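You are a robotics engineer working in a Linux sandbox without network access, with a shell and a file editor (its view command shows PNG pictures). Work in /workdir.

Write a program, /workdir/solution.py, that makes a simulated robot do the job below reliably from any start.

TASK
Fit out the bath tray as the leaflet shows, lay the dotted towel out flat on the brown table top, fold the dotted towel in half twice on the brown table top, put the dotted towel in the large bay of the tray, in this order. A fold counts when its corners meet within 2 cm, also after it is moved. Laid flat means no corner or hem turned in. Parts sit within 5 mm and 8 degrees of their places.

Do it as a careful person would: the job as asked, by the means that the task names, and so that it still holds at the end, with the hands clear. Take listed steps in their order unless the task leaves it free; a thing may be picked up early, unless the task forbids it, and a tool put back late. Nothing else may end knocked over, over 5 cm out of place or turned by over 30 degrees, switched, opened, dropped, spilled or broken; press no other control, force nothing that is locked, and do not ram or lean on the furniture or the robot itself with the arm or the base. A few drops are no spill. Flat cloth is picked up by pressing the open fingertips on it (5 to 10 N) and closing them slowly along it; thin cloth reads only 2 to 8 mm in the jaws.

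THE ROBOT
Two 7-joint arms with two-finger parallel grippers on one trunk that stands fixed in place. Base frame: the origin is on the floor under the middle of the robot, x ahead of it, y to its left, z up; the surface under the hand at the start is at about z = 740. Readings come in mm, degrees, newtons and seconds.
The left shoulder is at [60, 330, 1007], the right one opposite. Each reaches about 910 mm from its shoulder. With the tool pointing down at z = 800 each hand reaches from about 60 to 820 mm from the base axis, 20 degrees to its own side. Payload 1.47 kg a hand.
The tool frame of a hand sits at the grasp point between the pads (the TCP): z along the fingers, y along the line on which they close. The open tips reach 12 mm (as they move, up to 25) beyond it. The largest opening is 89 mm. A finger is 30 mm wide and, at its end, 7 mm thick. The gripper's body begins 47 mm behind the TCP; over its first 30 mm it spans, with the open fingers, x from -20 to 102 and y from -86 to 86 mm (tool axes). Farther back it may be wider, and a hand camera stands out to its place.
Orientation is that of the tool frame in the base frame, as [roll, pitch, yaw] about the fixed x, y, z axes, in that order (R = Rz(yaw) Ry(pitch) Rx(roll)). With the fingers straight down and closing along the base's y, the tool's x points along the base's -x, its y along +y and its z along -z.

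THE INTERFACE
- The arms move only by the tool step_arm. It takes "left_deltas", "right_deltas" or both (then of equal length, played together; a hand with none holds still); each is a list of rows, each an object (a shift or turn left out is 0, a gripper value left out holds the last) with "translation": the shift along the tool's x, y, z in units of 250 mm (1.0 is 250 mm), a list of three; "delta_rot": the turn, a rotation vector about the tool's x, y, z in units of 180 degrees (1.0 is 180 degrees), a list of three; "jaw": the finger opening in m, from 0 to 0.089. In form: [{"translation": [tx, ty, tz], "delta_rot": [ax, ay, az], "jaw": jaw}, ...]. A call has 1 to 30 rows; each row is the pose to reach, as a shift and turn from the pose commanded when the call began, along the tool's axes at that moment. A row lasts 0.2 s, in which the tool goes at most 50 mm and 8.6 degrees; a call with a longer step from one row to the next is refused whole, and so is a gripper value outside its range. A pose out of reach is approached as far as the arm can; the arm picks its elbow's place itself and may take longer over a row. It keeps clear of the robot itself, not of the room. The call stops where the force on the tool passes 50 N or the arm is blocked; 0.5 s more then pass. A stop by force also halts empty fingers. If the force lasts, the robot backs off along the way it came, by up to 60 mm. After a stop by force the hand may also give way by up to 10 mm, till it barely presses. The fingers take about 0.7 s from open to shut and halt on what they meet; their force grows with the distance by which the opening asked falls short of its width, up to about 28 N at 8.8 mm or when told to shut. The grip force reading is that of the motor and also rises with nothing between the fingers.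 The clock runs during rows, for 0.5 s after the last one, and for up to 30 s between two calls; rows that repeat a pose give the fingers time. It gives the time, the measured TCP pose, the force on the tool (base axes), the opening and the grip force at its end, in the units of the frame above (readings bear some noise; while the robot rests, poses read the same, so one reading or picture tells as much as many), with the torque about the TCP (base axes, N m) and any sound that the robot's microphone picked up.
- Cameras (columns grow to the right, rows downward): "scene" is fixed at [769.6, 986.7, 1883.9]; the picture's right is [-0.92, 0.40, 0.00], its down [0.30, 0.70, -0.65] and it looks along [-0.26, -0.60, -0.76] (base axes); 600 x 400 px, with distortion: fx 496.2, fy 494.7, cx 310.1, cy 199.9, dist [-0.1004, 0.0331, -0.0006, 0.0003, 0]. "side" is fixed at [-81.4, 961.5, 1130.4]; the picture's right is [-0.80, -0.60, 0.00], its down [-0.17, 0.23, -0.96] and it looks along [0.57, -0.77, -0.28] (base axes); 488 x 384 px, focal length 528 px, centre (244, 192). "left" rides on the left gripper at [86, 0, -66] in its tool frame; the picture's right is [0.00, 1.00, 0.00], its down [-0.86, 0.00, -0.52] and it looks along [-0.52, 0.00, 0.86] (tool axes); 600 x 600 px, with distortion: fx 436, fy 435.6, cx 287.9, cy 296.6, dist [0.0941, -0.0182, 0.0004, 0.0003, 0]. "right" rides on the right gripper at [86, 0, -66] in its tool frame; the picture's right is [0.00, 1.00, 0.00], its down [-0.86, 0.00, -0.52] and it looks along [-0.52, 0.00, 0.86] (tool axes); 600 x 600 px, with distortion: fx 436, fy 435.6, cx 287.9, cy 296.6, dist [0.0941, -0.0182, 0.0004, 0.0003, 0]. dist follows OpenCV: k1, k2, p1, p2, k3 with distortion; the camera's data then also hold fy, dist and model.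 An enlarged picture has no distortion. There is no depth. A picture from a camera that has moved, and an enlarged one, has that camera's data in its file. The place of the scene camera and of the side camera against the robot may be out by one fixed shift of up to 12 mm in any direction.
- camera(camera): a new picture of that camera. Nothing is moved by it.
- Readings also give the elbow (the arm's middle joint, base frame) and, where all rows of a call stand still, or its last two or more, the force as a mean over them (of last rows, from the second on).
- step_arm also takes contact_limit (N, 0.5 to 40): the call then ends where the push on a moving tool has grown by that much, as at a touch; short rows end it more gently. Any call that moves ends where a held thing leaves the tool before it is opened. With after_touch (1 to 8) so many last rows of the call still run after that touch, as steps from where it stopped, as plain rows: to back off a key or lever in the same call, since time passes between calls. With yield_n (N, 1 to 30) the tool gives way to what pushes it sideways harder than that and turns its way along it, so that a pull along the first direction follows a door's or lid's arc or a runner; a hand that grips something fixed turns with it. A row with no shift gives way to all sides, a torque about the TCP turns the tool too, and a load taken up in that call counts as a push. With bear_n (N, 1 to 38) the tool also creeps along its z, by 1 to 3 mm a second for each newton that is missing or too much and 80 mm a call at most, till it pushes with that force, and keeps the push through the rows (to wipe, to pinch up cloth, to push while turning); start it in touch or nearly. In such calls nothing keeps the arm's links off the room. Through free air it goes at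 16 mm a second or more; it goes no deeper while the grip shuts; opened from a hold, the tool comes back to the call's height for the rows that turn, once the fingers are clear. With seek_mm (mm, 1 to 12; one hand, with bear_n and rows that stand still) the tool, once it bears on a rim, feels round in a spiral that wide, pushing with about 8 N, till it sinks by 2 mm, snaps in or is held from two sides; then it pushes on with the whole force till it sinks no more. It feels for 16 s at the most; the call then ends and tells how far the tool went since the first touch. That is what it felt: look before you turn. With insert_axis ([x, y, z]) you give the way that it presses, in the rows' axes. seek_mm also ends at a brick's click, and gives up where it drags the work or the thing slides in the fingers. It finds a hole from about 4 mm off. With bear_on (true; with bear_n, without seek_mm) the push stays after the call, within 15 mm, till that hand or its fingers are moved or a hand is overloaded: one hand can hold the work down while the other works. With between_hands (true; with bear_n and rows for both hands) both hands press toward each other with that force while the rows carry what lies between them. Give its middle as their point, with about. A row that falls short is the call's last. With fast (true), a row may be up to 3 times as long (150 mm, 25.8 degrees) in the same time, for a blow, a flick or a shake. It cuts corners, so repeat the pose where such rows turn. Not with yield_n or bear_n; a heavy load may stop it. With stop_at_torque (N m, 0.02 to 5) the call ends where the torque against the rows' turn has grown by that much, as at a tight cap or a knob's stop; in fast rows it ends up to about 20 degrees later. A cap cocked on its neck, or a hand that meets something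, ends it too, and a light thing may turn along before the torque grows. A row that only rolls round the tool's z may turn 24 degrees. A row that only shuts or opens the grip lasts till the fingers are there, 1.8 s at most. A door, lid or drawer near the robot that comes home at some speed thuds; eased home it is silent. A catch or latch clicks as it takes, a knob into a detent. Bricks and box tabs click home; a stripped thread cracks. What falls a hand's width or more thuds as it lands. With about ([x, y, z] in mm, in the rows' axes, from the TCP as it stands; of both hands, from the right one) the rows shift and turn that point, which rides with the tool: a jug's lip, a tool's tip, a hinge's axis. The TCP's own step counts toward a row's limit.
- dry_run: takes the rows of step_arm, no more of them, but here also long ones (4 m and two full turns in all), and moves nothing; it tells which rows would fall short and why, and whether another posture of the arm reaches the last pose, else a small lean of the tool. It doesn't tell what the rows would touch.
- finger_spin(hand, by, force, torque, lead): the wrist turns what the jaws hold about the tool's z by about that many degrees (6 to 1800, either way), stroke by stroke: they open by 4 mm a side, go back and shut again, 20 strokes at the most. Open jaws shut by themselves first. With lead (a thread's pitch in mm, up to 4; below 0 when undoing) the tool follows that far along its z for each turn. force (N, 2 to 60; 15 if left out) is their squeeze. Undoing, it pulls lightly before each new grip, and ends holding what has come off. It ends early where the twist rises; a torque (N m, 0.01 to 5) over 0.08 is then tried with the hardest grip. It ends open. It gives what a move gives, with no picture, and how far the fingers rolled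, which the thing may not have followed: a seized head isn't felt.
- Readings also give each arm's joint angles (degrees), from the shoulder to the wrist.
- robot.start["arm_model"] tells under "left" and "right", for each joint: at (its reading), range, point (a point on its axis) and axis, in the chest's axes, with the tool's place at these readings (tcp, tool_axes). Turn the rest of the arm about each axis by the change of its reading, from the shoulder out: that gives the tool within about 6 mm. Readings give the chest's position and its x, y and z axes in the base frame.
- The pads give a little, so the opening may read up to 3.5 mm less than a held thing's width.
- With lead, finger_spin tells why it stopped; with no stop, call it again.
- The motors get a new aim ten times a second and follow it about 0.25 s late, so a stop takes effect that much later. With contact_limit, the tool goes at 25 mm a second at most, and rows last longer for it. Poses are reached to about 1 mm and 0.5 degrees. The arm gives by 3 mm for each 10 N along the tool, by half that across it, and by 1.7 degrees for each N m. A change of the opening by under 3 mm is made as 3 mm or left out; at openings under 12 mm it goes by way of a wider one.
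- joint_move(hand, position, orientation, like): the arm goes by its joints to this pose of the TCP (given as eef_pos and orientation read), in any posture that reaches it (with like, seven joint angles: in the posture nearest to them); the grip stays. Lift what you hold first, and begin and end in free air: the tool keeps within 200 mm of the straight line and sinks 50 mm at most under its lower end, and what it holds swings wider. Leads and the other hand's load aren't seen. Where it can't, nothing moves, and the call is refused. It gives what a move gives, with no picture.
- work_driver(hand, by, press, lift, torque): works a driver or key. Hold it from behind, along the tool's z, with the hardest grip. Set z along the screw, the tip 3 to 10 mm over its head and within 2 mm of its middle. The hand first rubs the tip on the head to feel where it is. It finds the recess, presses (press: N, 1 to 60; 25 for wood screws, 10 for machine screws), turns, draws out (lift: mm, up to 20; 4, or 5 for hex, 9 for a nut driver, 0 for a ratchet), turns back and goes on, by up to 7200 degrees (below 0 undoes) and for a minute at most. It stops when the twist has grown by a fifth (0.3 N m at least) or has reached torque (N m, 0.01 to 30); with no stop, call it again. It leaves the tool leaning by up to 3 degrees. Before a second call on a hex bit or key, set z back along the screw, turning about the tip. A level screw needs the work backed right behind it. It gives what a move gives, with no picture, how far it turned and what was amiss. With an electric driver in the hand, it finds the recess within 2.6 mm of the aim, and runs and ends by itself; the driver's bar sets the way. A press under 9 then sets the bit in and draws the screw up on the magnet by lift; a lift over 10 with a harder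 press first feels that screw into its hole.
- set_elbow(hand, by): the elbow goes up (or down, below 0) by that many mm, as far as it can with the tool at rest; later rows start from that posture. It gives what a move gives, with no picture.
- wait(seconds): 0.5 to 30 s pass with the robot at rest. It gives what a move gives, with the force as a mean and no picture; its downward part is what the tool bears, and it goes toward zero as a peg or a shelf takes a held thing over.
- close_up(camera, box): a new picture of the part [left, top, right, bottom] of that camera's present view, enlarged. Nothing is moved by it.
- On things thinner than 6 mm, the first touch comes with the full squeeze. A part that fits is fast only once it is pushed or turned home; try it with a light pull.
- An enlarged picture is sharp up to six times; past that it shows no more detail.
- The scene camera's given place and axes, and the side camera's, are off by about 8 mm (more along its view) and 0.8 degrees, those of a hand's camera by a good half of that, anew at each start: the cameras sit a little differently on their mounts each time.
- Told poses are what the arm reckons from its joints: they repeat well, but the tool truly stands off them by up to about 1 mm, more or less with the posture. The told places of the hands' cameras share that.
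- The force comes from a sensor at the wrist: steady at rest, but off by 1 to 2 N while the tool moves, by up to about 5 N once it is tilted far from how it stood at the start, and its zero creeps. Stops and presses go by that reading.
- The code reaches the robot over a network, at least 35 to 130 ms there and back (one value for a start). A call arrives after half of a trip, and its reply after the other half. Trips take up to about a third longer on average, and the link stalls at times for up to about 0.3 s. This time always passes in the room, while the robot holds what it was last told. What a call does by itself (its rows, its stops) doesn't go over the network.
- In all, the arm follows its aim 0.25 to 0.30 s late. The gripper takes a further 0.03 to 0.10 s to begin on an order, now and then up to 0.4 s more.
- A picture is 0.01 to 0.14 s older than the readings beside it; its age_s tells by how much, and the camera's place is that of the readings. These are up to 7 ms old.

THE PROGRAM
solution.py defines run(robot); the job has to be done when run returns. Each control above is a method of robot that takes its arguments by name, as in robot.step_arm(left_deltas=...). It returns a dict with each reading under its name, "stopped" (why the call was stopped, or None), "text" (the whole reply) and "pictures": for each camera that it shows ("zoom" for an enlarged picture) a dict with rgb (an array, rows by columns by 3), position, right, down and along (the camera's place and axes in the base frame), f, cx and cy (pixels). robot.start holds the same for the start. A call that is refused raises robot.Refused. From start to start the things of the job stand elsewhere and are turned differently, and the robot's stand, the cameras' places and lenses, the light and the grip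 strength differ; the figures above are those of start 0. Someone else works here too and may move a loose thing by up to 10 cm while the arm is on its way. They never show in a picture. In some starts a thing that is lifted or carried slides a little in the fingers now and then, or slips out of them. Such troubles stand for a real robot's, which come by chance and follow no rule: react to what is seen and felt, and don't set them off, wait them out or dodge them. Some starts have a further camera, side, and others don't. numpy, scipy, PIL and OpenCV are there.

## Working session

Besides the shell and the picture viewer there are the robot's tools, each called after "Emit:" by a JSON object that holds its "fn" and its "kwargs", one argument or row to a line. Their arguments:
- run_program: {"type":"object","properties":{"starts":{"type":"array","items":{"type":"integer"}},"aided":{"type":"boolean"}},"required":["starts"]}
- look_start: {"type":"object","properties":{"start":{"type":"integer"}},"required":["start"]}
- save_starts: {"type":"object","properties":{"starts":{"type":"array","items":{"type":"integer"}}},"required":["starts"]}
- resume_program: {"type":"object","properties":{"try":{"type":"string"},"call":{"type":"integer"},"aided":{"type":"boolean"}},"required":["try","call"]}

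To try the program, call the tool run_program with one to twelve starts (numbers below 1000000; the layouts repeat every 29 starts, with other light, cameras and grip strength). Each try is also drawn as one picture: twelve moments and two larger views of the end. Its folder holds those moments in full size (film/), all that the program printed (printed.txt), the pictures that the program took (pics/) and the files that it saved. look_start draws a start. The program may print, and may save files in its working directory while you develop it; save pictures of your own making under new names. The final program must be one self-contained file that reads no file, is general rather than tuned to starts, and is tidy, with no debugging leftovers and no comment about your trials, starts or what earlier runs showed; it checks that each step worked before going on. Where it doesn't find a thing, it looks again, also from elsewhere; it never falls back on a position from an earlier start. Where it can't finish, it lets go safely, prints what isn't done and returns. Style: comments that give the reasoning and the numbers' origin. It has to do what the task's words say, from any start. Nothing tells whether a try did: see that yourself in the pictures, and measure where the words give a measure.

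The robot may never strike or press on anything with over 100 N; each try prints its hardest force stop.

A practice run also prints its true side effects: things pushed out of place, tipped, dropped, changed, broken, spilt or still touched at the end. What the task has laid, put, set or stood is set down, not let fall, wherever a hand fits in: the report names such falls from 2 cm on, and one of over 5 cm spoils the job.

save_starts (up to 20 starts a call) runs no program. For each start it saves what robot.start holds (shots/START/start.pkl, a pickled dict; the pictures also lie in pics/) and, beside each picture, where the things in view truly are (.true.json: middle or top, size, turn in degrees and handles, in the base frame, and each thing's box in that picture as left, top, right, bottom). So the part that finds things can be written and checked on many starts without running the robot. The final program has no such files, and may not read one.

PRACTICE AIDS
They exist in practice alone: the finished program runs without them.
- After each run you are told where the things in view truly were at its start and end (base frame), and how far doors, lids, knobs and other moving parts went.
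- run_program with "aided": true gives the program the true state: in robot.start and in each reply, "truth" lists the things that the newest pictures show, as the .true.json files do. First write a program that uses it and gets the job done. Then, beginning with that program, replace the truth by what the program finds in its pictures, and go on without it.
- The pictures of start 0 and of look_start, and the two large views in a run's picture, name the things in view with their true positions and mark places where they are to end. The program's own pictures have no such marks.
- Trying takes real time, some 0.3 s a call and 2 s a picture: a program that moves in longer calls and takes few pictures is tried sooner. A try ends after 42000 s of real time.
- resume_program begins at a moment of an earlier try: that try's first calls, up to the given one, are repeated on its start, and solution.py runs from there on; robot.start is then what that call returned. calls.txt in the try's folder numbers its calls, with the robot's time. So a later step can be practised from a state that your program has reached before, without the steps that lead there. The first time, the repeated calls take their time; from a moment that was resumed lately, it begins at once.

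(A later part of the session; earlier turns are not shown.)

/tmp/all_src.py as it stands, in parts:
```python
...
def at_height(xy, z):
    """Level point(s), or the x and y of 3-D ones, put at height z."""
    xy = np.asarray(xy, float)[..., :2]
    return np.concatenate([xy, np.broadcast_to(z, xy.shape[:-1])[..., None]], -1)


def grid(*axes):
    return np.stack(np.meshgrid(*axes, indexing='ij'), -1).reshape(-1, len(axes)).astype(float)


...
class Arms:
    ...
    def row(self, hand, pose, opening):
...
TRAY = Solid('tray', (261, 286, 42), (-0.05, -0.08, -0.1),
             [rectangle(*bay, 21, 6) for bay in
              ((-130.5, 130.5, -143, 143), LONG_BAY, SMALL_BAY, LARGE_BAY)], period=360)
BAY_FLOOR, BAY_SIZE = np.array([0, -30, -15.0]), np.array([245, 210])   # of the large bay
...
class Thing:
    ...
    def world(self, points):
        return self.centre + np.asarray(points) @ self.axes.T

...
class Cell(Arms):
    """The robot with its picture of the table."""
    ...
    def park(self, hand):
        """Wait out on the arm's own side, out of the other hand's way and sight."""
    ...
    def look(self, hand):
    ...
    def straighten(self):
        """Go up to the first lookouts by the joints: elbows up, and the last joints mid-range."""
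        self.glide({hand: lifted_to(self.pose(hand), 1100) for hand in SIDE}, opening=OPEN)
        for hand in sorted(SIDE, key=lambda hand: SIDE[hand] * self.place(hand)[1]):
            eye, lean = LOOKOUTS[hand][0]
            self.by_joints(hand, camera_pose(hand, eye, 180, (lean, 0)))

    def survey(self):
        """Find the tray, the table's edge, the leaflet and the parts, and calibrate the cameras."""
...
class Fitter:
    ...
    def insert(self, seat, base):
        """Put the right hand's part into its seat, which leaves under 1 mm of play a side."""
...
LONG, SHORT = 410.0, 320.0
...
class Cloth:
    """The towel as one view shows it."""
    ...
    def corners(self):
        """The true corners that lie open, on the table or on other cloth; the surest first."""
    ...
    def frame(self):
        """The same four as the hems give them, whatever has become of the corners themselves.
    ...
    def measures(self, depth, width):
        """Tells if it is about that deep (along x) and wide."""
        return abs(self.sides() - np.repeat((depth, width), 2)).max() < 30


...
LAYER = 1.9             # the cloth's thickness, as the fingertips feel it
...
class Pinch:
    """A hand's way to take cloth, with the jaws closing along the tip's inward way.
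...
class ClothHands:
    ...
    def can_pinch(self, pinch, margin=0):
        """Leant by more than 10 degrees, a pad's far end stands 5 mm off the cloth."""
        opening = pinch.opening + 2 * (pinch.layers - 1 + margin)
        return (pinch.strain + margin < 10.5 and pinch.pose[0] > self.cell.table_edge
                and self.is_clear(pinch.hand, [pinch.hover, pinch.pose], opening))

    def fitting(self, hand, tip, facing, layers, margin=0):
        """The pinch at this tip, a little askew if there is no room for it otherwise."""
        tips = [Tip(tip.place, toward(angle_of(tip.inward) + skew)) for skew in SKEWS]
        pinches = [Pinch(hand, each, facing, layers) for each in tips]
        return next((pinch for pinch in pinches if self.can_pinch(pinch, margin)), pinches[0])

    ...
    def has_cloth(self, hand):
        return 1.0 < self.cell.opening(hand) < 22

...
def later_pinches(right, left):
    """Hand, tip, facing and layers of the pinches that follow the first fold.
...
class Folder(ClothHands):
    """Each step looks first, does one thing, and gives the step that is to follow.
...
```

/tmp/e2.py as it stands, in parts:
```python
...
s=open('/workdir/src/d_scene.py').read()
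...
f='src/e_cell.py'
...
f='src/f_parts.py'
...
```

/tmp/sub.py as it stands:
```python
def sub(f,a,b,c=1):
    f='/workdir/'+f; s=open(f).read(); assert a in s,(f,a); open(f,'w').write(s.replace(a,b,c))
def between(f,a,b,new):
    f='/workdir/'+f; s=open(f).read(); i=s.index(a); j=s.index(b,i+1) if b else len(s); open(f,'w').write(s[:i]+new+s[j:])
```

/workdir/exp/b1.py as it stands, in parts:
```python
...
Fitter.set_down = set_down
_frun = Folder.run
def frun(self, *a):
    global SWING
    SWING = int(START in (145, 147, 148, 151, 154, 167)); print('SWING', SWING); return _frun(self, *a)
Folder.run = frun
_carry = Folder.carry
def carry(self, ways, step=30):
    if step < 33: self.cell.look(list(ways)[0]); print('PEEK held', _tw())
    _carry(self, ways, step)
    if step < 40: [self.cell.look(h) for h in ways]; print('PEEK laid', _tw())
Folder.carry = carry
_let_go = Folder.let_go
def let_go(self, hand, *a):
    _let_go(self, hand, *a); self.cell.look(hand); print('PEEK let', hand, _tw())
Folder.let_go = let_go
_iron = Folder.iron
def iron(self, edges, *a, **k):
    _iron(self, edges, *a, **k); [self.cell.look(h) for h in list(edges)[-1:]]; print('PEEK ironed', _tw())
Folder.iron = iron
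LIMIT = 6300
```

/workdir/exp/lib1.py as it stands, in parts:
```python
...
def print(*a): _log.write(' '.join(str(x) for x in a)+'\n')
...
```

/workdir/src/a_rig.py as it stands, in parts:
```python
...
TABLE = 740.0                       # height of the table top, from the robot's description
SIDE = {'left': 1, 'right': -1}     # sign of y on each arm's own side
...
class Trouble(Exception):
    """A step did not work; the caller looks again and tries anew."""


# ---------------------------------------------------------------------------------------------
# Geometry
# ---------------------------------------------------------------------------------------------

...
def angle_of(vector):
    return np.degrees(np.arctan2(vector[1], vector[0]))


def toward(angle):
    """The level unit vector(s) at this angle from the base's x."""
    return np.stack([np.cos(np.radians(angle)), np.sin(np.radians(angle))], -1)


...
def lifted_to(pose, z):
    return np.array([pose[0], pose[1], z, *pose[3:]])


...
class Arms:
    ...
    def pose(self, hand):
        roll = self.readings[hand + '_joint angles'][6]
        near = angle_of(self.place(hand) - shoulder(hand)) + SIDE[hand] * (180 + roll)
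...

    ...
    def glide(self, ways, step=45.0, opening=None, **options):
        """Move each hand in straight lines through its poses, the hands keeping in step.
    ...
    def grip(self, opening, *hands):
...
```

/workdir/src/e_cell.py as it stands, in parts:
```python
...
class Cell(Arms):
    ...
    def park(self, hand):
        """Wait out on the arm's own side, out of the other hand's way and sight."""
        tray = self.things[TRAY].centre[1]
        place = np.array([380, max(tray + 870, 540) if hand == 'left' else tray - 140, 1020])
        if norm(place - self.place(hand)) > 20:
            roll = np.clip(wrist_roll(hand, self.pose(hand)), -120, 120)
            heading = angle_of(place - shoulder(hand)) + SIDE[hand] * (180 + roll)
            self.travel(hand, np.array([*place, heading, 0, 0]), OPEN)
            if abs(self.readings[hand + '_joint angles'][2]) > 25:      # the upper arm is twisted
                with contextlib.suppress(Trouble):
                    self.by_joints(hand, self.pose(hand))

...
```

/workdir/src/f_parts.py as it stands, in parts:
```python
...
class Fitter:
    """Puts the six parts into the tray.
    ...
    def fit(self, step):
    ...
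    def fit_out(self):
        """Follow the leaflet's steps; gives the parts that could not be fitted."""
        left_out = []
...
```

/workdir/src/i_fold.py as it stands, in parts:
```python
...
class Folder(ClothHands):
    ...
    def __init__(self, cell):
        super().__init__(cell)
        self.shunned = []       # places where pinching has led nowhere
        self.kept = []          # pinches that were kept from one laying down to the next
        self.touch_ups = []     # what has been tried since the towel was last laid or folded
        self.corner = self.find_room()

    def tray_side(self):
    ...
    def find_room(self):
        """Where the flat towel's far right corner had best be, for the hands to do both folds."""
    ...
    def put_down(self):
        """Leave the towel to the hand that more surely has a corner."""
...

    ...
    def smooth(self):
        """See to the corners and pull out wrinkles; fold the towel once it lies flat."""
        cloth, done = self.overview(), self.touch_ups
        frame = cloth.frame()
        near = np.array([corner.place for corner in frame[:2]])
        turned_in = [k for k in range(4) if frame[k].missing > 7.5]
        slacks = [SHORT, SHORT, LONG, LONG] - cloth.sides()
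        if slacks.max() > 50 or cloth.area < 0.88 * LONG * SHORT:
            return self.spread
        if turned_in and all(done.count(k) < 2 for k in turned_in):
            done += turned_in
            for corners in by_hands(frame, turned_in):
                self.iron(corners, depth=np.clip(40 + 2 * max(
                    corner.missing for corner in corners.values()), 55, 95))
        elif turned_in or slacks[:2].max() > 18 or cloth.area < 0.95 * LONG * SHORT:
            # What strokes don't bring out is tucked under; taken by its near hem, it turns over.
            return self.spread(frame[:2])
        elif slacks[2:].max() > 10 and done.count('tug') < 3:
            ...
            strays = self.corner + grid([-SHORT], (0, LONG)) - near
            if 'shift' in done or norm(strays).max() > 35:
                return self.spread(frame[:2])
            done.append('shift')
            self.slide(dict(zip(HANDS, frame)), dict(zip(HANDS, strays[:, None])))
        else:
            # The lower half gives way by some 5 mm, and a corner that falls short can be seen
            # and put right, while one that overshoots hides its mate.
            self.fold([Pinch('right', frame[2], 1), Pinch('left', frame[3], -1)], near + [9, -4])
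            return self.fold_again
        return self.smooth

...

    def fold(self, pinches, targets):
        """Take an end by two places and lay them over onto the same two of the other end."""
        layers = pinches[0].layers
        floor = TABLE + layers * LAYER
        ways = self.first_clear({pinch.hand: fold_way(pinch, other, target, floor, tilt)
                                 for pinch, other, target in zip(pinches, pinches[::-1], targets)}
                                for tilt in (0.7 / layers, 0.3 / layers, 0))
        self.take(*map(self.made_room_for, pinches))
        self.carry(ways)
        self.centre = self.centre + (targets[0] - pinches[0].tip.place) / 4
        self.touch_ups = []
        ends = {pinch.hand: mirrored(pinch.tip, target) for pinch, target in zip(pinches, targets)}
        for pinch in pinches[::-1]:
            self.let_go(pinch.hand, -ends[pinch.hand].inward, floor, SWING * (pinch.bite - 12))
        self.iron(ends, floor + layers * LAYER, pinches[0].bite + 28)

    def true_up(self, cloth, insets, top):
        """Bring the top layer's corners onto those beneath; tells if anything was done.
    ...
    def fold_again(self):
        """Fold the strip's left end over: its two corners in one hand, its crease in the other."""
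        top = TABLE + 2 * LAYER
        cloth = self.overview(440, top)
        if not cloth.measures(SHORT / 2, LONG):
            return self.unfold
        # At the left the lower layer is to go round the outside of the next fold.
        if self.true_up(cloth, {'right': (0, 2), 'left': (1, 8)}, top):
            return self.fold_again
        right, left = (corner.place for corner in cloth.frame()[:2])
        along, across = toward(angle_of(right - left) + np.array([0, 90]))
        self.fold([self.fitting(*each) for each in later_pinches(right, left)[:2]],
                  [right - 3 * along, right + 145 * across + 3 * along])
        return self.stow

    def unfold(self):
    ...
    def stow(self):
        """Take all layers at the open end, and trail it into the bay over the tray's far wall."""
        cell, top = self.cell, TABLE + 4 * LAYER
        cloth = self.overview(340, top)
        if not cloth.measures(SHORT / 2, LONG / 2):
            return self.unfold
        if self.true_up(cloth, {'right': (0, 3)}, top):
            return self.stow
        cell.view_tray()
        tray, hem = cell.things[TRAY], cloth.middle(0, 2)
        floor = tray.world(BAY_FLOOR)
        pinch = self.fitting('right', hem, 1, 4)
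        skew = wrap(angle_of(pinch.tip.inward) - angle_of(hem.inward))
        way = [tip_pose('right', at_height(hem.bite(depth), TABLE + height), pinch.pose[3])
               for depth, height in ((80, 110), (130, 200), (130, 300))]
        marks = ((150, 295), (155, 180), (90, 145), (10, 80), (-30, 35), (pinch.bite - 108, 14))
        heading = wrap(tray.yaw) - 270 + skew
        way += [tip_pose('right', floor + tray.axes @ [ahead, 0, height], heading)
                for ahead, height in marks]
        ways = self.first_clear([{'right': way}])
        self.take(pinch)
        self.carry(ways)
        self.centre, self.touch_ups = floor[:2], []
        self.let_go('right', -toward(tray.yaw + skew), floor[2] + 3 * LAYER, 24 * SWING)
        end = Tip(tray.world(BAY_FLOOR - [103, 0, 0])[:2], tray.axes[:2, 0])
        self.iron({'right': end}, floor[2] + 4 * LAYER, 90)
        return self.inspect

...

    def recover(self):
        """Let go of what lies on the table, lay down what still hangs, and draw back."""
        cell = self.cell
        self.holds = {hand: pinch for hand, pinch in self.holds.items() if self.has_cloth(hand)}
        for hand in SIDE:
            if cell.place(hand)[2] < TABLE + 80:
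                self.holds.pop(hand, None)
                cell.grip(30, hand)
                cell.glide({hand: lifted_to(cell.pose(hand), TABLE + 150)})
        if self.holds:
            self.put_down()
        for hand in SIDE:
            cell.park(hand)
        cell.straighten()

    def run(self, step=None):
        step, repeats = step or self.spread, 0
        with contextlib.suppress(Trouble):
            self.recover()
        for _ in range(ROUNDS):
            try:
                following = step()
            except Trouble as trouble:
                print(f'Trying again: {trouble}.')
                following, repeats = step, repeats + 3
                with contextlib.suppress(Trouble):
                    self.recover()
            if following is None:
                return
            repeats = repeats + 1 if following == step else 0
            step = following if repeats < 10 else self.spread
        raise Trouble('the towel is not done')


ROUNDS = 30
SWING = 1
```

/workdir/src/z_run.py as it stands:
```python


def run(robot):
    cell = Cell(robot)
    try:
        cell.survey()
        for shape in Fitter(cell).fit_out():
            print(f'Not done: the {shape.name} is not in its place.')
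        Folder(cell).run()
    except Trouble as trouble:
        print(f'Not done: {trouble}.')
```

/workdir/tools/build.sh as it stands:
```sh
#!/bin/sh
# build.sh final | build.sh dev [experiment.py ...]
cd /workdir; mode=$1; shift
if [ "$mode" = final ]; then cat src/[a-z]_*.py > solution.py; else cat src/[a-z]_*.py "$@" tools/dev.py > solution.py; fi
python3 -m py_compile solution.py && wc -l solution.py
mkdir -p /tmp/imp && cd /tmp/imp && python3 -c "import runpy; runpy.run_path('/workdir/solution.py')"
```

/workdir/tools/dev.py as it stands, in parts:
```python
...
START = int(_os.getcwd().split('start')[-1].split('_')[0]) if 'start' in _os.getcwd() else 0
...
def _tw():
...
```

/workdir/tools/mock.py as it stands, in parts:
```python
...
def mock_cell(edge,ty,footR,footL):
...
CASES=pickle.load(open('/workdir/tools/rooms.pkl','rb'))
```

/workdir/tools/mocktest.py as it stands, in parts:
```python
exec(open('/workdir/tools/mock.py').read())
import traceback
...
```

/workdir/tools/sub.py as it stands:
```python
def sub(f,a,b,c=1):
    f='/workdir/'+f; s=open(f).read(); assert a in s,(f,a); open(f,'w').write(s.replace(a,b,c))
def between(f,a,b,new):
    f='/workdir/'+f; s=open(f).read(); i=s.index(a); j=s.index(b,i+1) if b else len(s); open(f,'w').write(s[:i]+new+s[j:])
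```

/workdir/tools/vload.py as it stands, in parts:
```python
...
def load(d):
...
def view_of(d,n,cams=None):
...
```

```bash
cd /workdir && sleep 45; pgrep -f mocktest; cat /tmp/m1.txt | grep -v "hands [3-7] .*}$" | sed 's/\[[^]]*\] \[[^]]*\] {.*}//' | cut -c1-170; python3 -c "
import pickle; print(list(pickle.load(open('tools/rooms.pkl','rb'))))"
```

```text
## 0 (295.0, -107.0) [626. -42.] [11. 65.] cpu 4.4 
    fold2 call 196 hands 3  sim 562 cpu 26
## 1 (345.0, -157.0) [676. -82.] [11. 75.] cpu 3.8 
    fold2 call 191 hands 3  sim 565 cpu 25
## 2 (195.0, -107.0) [544. -32.] [29. 75.] cpu 3.6 
   FAIL drawleft ['take'] the hands cannot take the towel where it lies
    fold2 call 169 arms 102 [ 380.  620. 1020.  265.    0.   -0.] [236. 362. 905.  45.   1.   3.]
    fold2 call 170 arms 99 [ 380.  620. 1020.  265.    0.   -0.] [236. 362. 865.  45.   1.   2.] sim 540 cpu 26
## 3 (345.0, -207.0) [ 676. -102.] [ 11. 105.] cpu 3.1 
    fold1 call slide {'right': [array([-21.,  -0.]), array([-18.,  -0.])]}
    fold2 call 200 hands 3  sim 592 cpu 25
## 4 (395.0, -257.0) [ 726. -122.] [ 11. 135.] cpu 3.4 
    fold2 call 195 hands 3  sim 578 cpu 25
## 7 (395.0, -257.0) [ 726. -152.] [ 11. 105.] cpu 3.4 
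    fold2 call 194 hands 3  sim 575 cpu 25
## 9 (395.0, -157.0) [720. -82.] [ 5. 75.] cpu 4.6 
    fold1 call slide {'right': [array([-16.,  -0.]), array([-13.,  -0.])]}
    fold2 call 202 hands 3  sim 584 cpu 25
## 10 (245.0, -257.0) [ 582. -182.] [17. 75.] cpu 2.3 
    fold1 call slide {'right': [array([-16.,  -0.]), array([-13.,  -0.])]}
    fold2 call 195 hands 7  sim 573 cpu 22
## 14 (295.0, -207.0) [ 632. -112.] [17. 95.] cpu 2.6 
    fold2 call 194 hands 3  sim 571 cpu 21
[0, 1, 2, 3, 4, 7, 9, 10, 14, 16, 17, 20, 21, 22, 23, 24, 26]
```

```bash
cd /workdir && python3 - <<'E'
import sys; sys.path.insert(0,'tools')
from sub import *
sub('src/e_cell.py','''        tray = self.things[TRAY].centre[1]
        place = np.array([380, max(tray + 870, 540) if hand == 'left' else tray - 140, 1020])
''','''        tray = self.things[TRAY].centre[1]
        place = at_height((380, tray - 140) if hand == 'right' else
                          (min(self.table_edge + 60, 380), max(tray + 890, 540)), 1020)
''')
E
cat > /tmp/t4.py <<'E'
exec(open('/workdir/tools/mock.py').read())
for k,case in CASES.items():
    r,c=mock_cell(*case); f=Folder(c); row=[]
    for dx in (-10,0,15):
      for dy in (-30,-20,-10,0,10,20,30):
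        near=f.corner+grid([-SHORT],(0,LONG))+[dx,dy]
        ok=[f.can_pinch(f.fitting(*e,2),2) for e in later_pinches(*near)]
        row.append('.' if all(ok) else 'RLS'[ok.index(False)])
      row.append(' ')
    print(k,case[:2],f.corner-case[:2]-[320,0],''.join(row))
E
python3 /tmp/t4.py
```

```text
0 (295.0, -107.0) [11. 65.] S....RR S....RR S...RRR 
1 (345.0, -157.0) [11. 75.] ....... ....... ......R 
2 (195.0, -107.0) [29. 75.] ....... ......R ......R 
3 (345.0, -207.0) [ 11. 105.] ....... ....... ....... 
4 (395.0, -257.0) [ 11. 135.] ....... ....... ....... 
7 (395.0, -257.0) [ 11. 105.] ....... ....... ....... 
9 (395.0, -157.0) [ 5. 75.] ......R .....RR ....RRR 
10 (245.0, -257.0) [17. 75.] ....... ....... ....... 
14 (295.0, -207.0) [17. 95.] ....... ....... ....... 
16 (245.0, -157.0) [23. 85.] ....... ....... ....... 
17 (395.0, -207.0) [11. 95.] ....... ....... ....... 
20 (345.0, -207.0) [17. 95.] ....... ....... ....... 
21 (395.0, -307.0) [ 17. 105.] ....... ....... ....... 
22 (395.0, -307.0) [ 11. 165.] ....... ....... ....... 
23 (395.0, -257.0) [17. 95.] ....... ....... ....... 
24 (395.0, -157.0) [11. 75.] .....RR .....RR ....RRR 
26 (295.0, -207.0) [11. 95.] ....... ....... ....... 
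```

```bash
cd /workdir && cat > /tmp/e.py <<'E'
import sys; sys.path.insert(0,'/workdir/tools')
from sub import *
F='src/i_fold.py'
sub('src/a_rig.py','''    """A step did not work; the caller looks again and tries anew."""
''','''    """A step did not work; the caller looks again and tries anew."""


# A picture that shows nothing of use can also upset the arithmetic of a fit.
TROUBLES = (Trouble, ValueError, cv2.error)
''')
sub(F,"        self.corner = self.find_room()\n","        self.retry = None       # the step to go on with after a trouble\n        self.corner = self.find_room()\n")
sub(F,'''        if slacks.max() > 50 or cloth.area < 0.88 * LONG * SHORT:
            return self.spread
''','''        if slacks.max() > 50 or cloth.area < 0.88 * LONG * SHORT:
            return self.unfold if cloth.measures(SHORT / 2, LONG) else self.spread
''')
sub(F,'''            self.fold([Pinch('right', frame[2], 1), Pinch('left', frame[3], -1)], near + [9, -4])
            return self.fold_again
''','''            pinches = [Pinch('right', frame[2], 1), Pinch('left', frame[3], -1)]
            return self.fold(pinches, near + [9, -4], self.fold_again)
''')
sub(F,"def fold(self, pinches, targets):","def fold(self, pinches, targets, following):")
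sub(F,'''/ 4
        self.touch_ups = []
''','''/ 4
        self.retry, self.touch_ups = following, []
''')
sub(F,"pinches[0].bite + 28)\n","pinches[0].bite + 28)\n        return following\n")
sub(F,'''        self.fold([self.fitting(*each) for each in later_pinches(right, left)[:2]],
                  [right - 3 * along, right + 145 * across + 3 * along])
        return self.stow
''','''        pinches = [self.fitting(*each) for each in later_pinches(right, left)[:2]]
        return self.fold(pinches, [right - 3 * along, right + 145 * across + 3 * along], self.stow)
''')
sub(F,"self.centre, self.touch_ups = floor[:2], []","self.centre, self.retry, self.touch_ups = floor[:2], self.inspect, []")
sub(F,'''        floor = tray.world(BAY_FLOOR)
        pinch =''','''        hem.place += OFFSET * toward(angle_of(hem.inward) + 90)
        floor = tray.world(BAY_FLOOR + [0, OFFSET, 0])
        pinch =''')
sub(F,"tray.world(BAY_FLOOR - [103, 0, 0])","tray.world(BAY_FLOOR - [103, -OFFSET, 0])")
between(F,'    def recover(self):',None,'''    def recover(self):
        """Let go of what lies on the table, lay down what still hangs, and draw back."""
        cell = self.cell
        self.holds = {hand: pinch for hand, pinch in self.holds.items() if self.has_cloth(hand)}
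        with contextlib.suppress(*TROUBLES):
            for hand in SIDE:
                if cell.place(hand)[2] < TABLE + 80:
                    self.holds.pop(hand, None)
                    cell.grip(30, hand)
                    cell.glide({hand: lifted_to(cell.pose(hand), TABLE + 150)})
            if self.holds:
                self.put_down()
            for hand in SIDE:
                cell.park(hand)
        if not self.holds:
            with contextlib.suppress(Trouble):
                cell.straighten()

    def run(self):
        """Go from step to step; if one keeps leading nowhere, shake the towel out and begin anew.

        Tells if the towel is stowed. One pass takes some 15 steps, so there is room for three.
        """
        step, repeats = self.spread, 0
        self.recover()
        for _ in range(45):
            self.retry = step
            try:
                following = step()
            except TROUBLES as trouble:
                print(f'Trying again: {trouble}.')
                following, repeats = self.retry, repeats + 3
                self.recover()
            if following is None:
                return True
            repeats = repeats + 1 if following == step else 0
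            if repeats >= 10:
                following, repeats = self.spread if step == self.unfold else self.unfold, 0
            step = following
        self.recover()
        return False


SWING = 1
OFFSET = 0
''')
P='src/f_parts.py'
sub(P,'''            except Trouble as trouble:
                print(f'Trying again: {trouble}.')
                troubled = True
        self.recover()
''','''            except TROUBLES as trouble:
                print(f'Trying again: {trouble}.')
                troubled = True
        with contextlib.suppress(*TROUBLES):
            self.recover()
''')
open('/workdir/src/z_run.py','w').write('''

def run(robot):
    cell = Cell(robot)
    for _ in range(3):
        try:
            cell.survey()
            break
        except TROUBLES as trouble:
            print(f'Trying again: {trouble}.')
    else:
        print('Not done: the table could not be surveyed, so nothing was touched.')
        return
    for shape in Fitter(cell).fit_out():
        print(f'Not done: the {shape.name} is not in its place.')
    if not Folder(cell).run():
        print('Not done: the towel does not lie folded in the large bay.')
''')
open('/workdir/exp/b1.py','w').write('''

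_frun = Folder.run
def frun(self, *a):
    global SWING, OFFSET
    k = STARTS.index(START); SWING, OFFSET = k % 2, 22 * (k // 2 % 2); print('SWING', SWING, 'OFFSET', OFFSET); return _frun(self, *a)
Folder.run = frun
_carry = Folder.carry
def carry(self, ways, step=30):
    if step < 33: self.cell.look(list(ways)[0]); print('PEEK held', _tw())
    _carry(self, ways, step)
    if step < 40: self.cell.look(list(ways)[0]); print('PEEK laid', _tw())
Folder.carry = carry
_let_go = Folder.let_go
def let_go(self, hand, *a):
    _let_go(self, hand, *a)
    if len(a) > 1 and not self.holds: self.cell.look(hand); print('PEEK let', hand, _tw())
Folder.let_go = let_go
_true_up = Folder.true_up
def true_up(self, cloth, insets, top):
    print('  tops', [c for c in cloth.corners() if c.score > 0.8]); return _true_up(self, cloth, insets, top)
Folder.true_up = true_up
STARTS = [174, 176, 177, 183, 184, 190, 198, 200, 204, 207, 220, 224]
LIMIT = 9600
''')
E
python3 /tmp/e.py && tools/build.sh dev exp/b1.py && python3 -c "print([s%29 for s in [174, 176, 177, 183, 184, 190, 198, 200, 204, 207, 220, 224]])" && python3 tools/mocktest.py 2 16 | grep -v "hands [3-7] .*}$" | cut -c1-150; grep -n "targets" src/*.py
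```

```text
2619 solution.py
[0, 2, 3, 9, 10, 16, 24, 26, 1, 4, 17, 21]
## 2 (195.0, -107.0) [544. -32.] [29. 75.] cpu 4.2 
   FAIL drawleft ['take'] the hands cannot take the towel where it lies
    fold2 call 184 hands 7 [371.   2. 776. 182.   0.   0.] [258.  -6. 779. -45.   0.  24.] {'left': 20.0, 'right': 2.5} sim 544 cpu 26
## 16 (245.0, -157.0) [588. -72.] [23. 85.] cpu 2.6 
    fold1 call slide {'right': [array([-41.,  -0.]), array([-38.,  -0.])]}
    fold2 call 197 hands 3 [415. -53. 786. 182.  -0.  -0.] [302. -46. 779. -45.   0.  24.] {'left': 30.0, 'right': 2.5} sim 586 cpu 22
src/i_fold.py:325:    def fold(self, pinches, targets, following):
src/i_fold.py:330:                                 for pinch, other, target in zip(pinches, pinches[::-1], targets)}
src/i_fold.py:334:        self.centre = self.centre + (targets[0] - pinches[0].tip.place) / 4
src/i_fold.py:336:        ends = {pinch.hand: mirrored(pinch.tip, target) for pinch, target in zip(pinches, targets)}
```

```bash
cd /workdir && cat > /tmp/t5.py <<'E'
exec(open('/workdir/tools/vload.py').read()); np.set_printoptions(suppress=True,precision=0)
class F(Folder):
    def __init__(s): s.touch_ups=[]
    def iron(s,e,*a): print('   iron',list(e))
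    def slide(s,c,sh,top): print('   slide',{h:(c[h].place,sh[h][0]) for h in c})
for d,n,L in (('149',72,2),('145',89,2),('151',73,2),('154',71,2),('149',81,4)):
    v=view_of('035_start'+d,n); tw=v.raw['dotted towel']; top=TABLE+L*LAYER; cl=Cloth(v,np.array(tw['centre']),330,top+1)
    print(d,n,np.array(tw['own_corners']).astype(int).tolist(),cl.measures(160,410 if L==2 else 205))
    F().true_up(cl,{'right':(0,2),'left':(1,8)} if L==2 else {'right':(0,3)},top)
E
python3 /tmp/t5.py
```

```text
149 72 [[407, -153, 741], [403, -147, 748], [408, 258, 748], [416, 259, 742]] True
   slide {'right': (array([ 403., -149.]), array([-3.,  2.])), 'left': (array([409., 259.]), array([ 4., -6.]))}
145 89 [[310, 381, 748], [324, 393, 741], [309, -18, 742], [306, -13, 752]] True
151 73 [[360, 258, 741], [369, 268, 741], [353, -145, 741], [359, -138, 748]] True
154 71 [[403, -70, 741], [405, -57, 743], [424, 341, 749], [424, 344, 744]] True
   slide {'right': (array([405., -58.]), array([ 3., -9.])), 'left': (array([426., 343.]), array([ 4., -5.]))}
149 81 [[401, -150, 741], [397, -143, 748], [402, -153, 754], [418, -141, 757]] True
   slide {'right': (array([ 415., -144.]), array([-21.,  -7.]))}
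```

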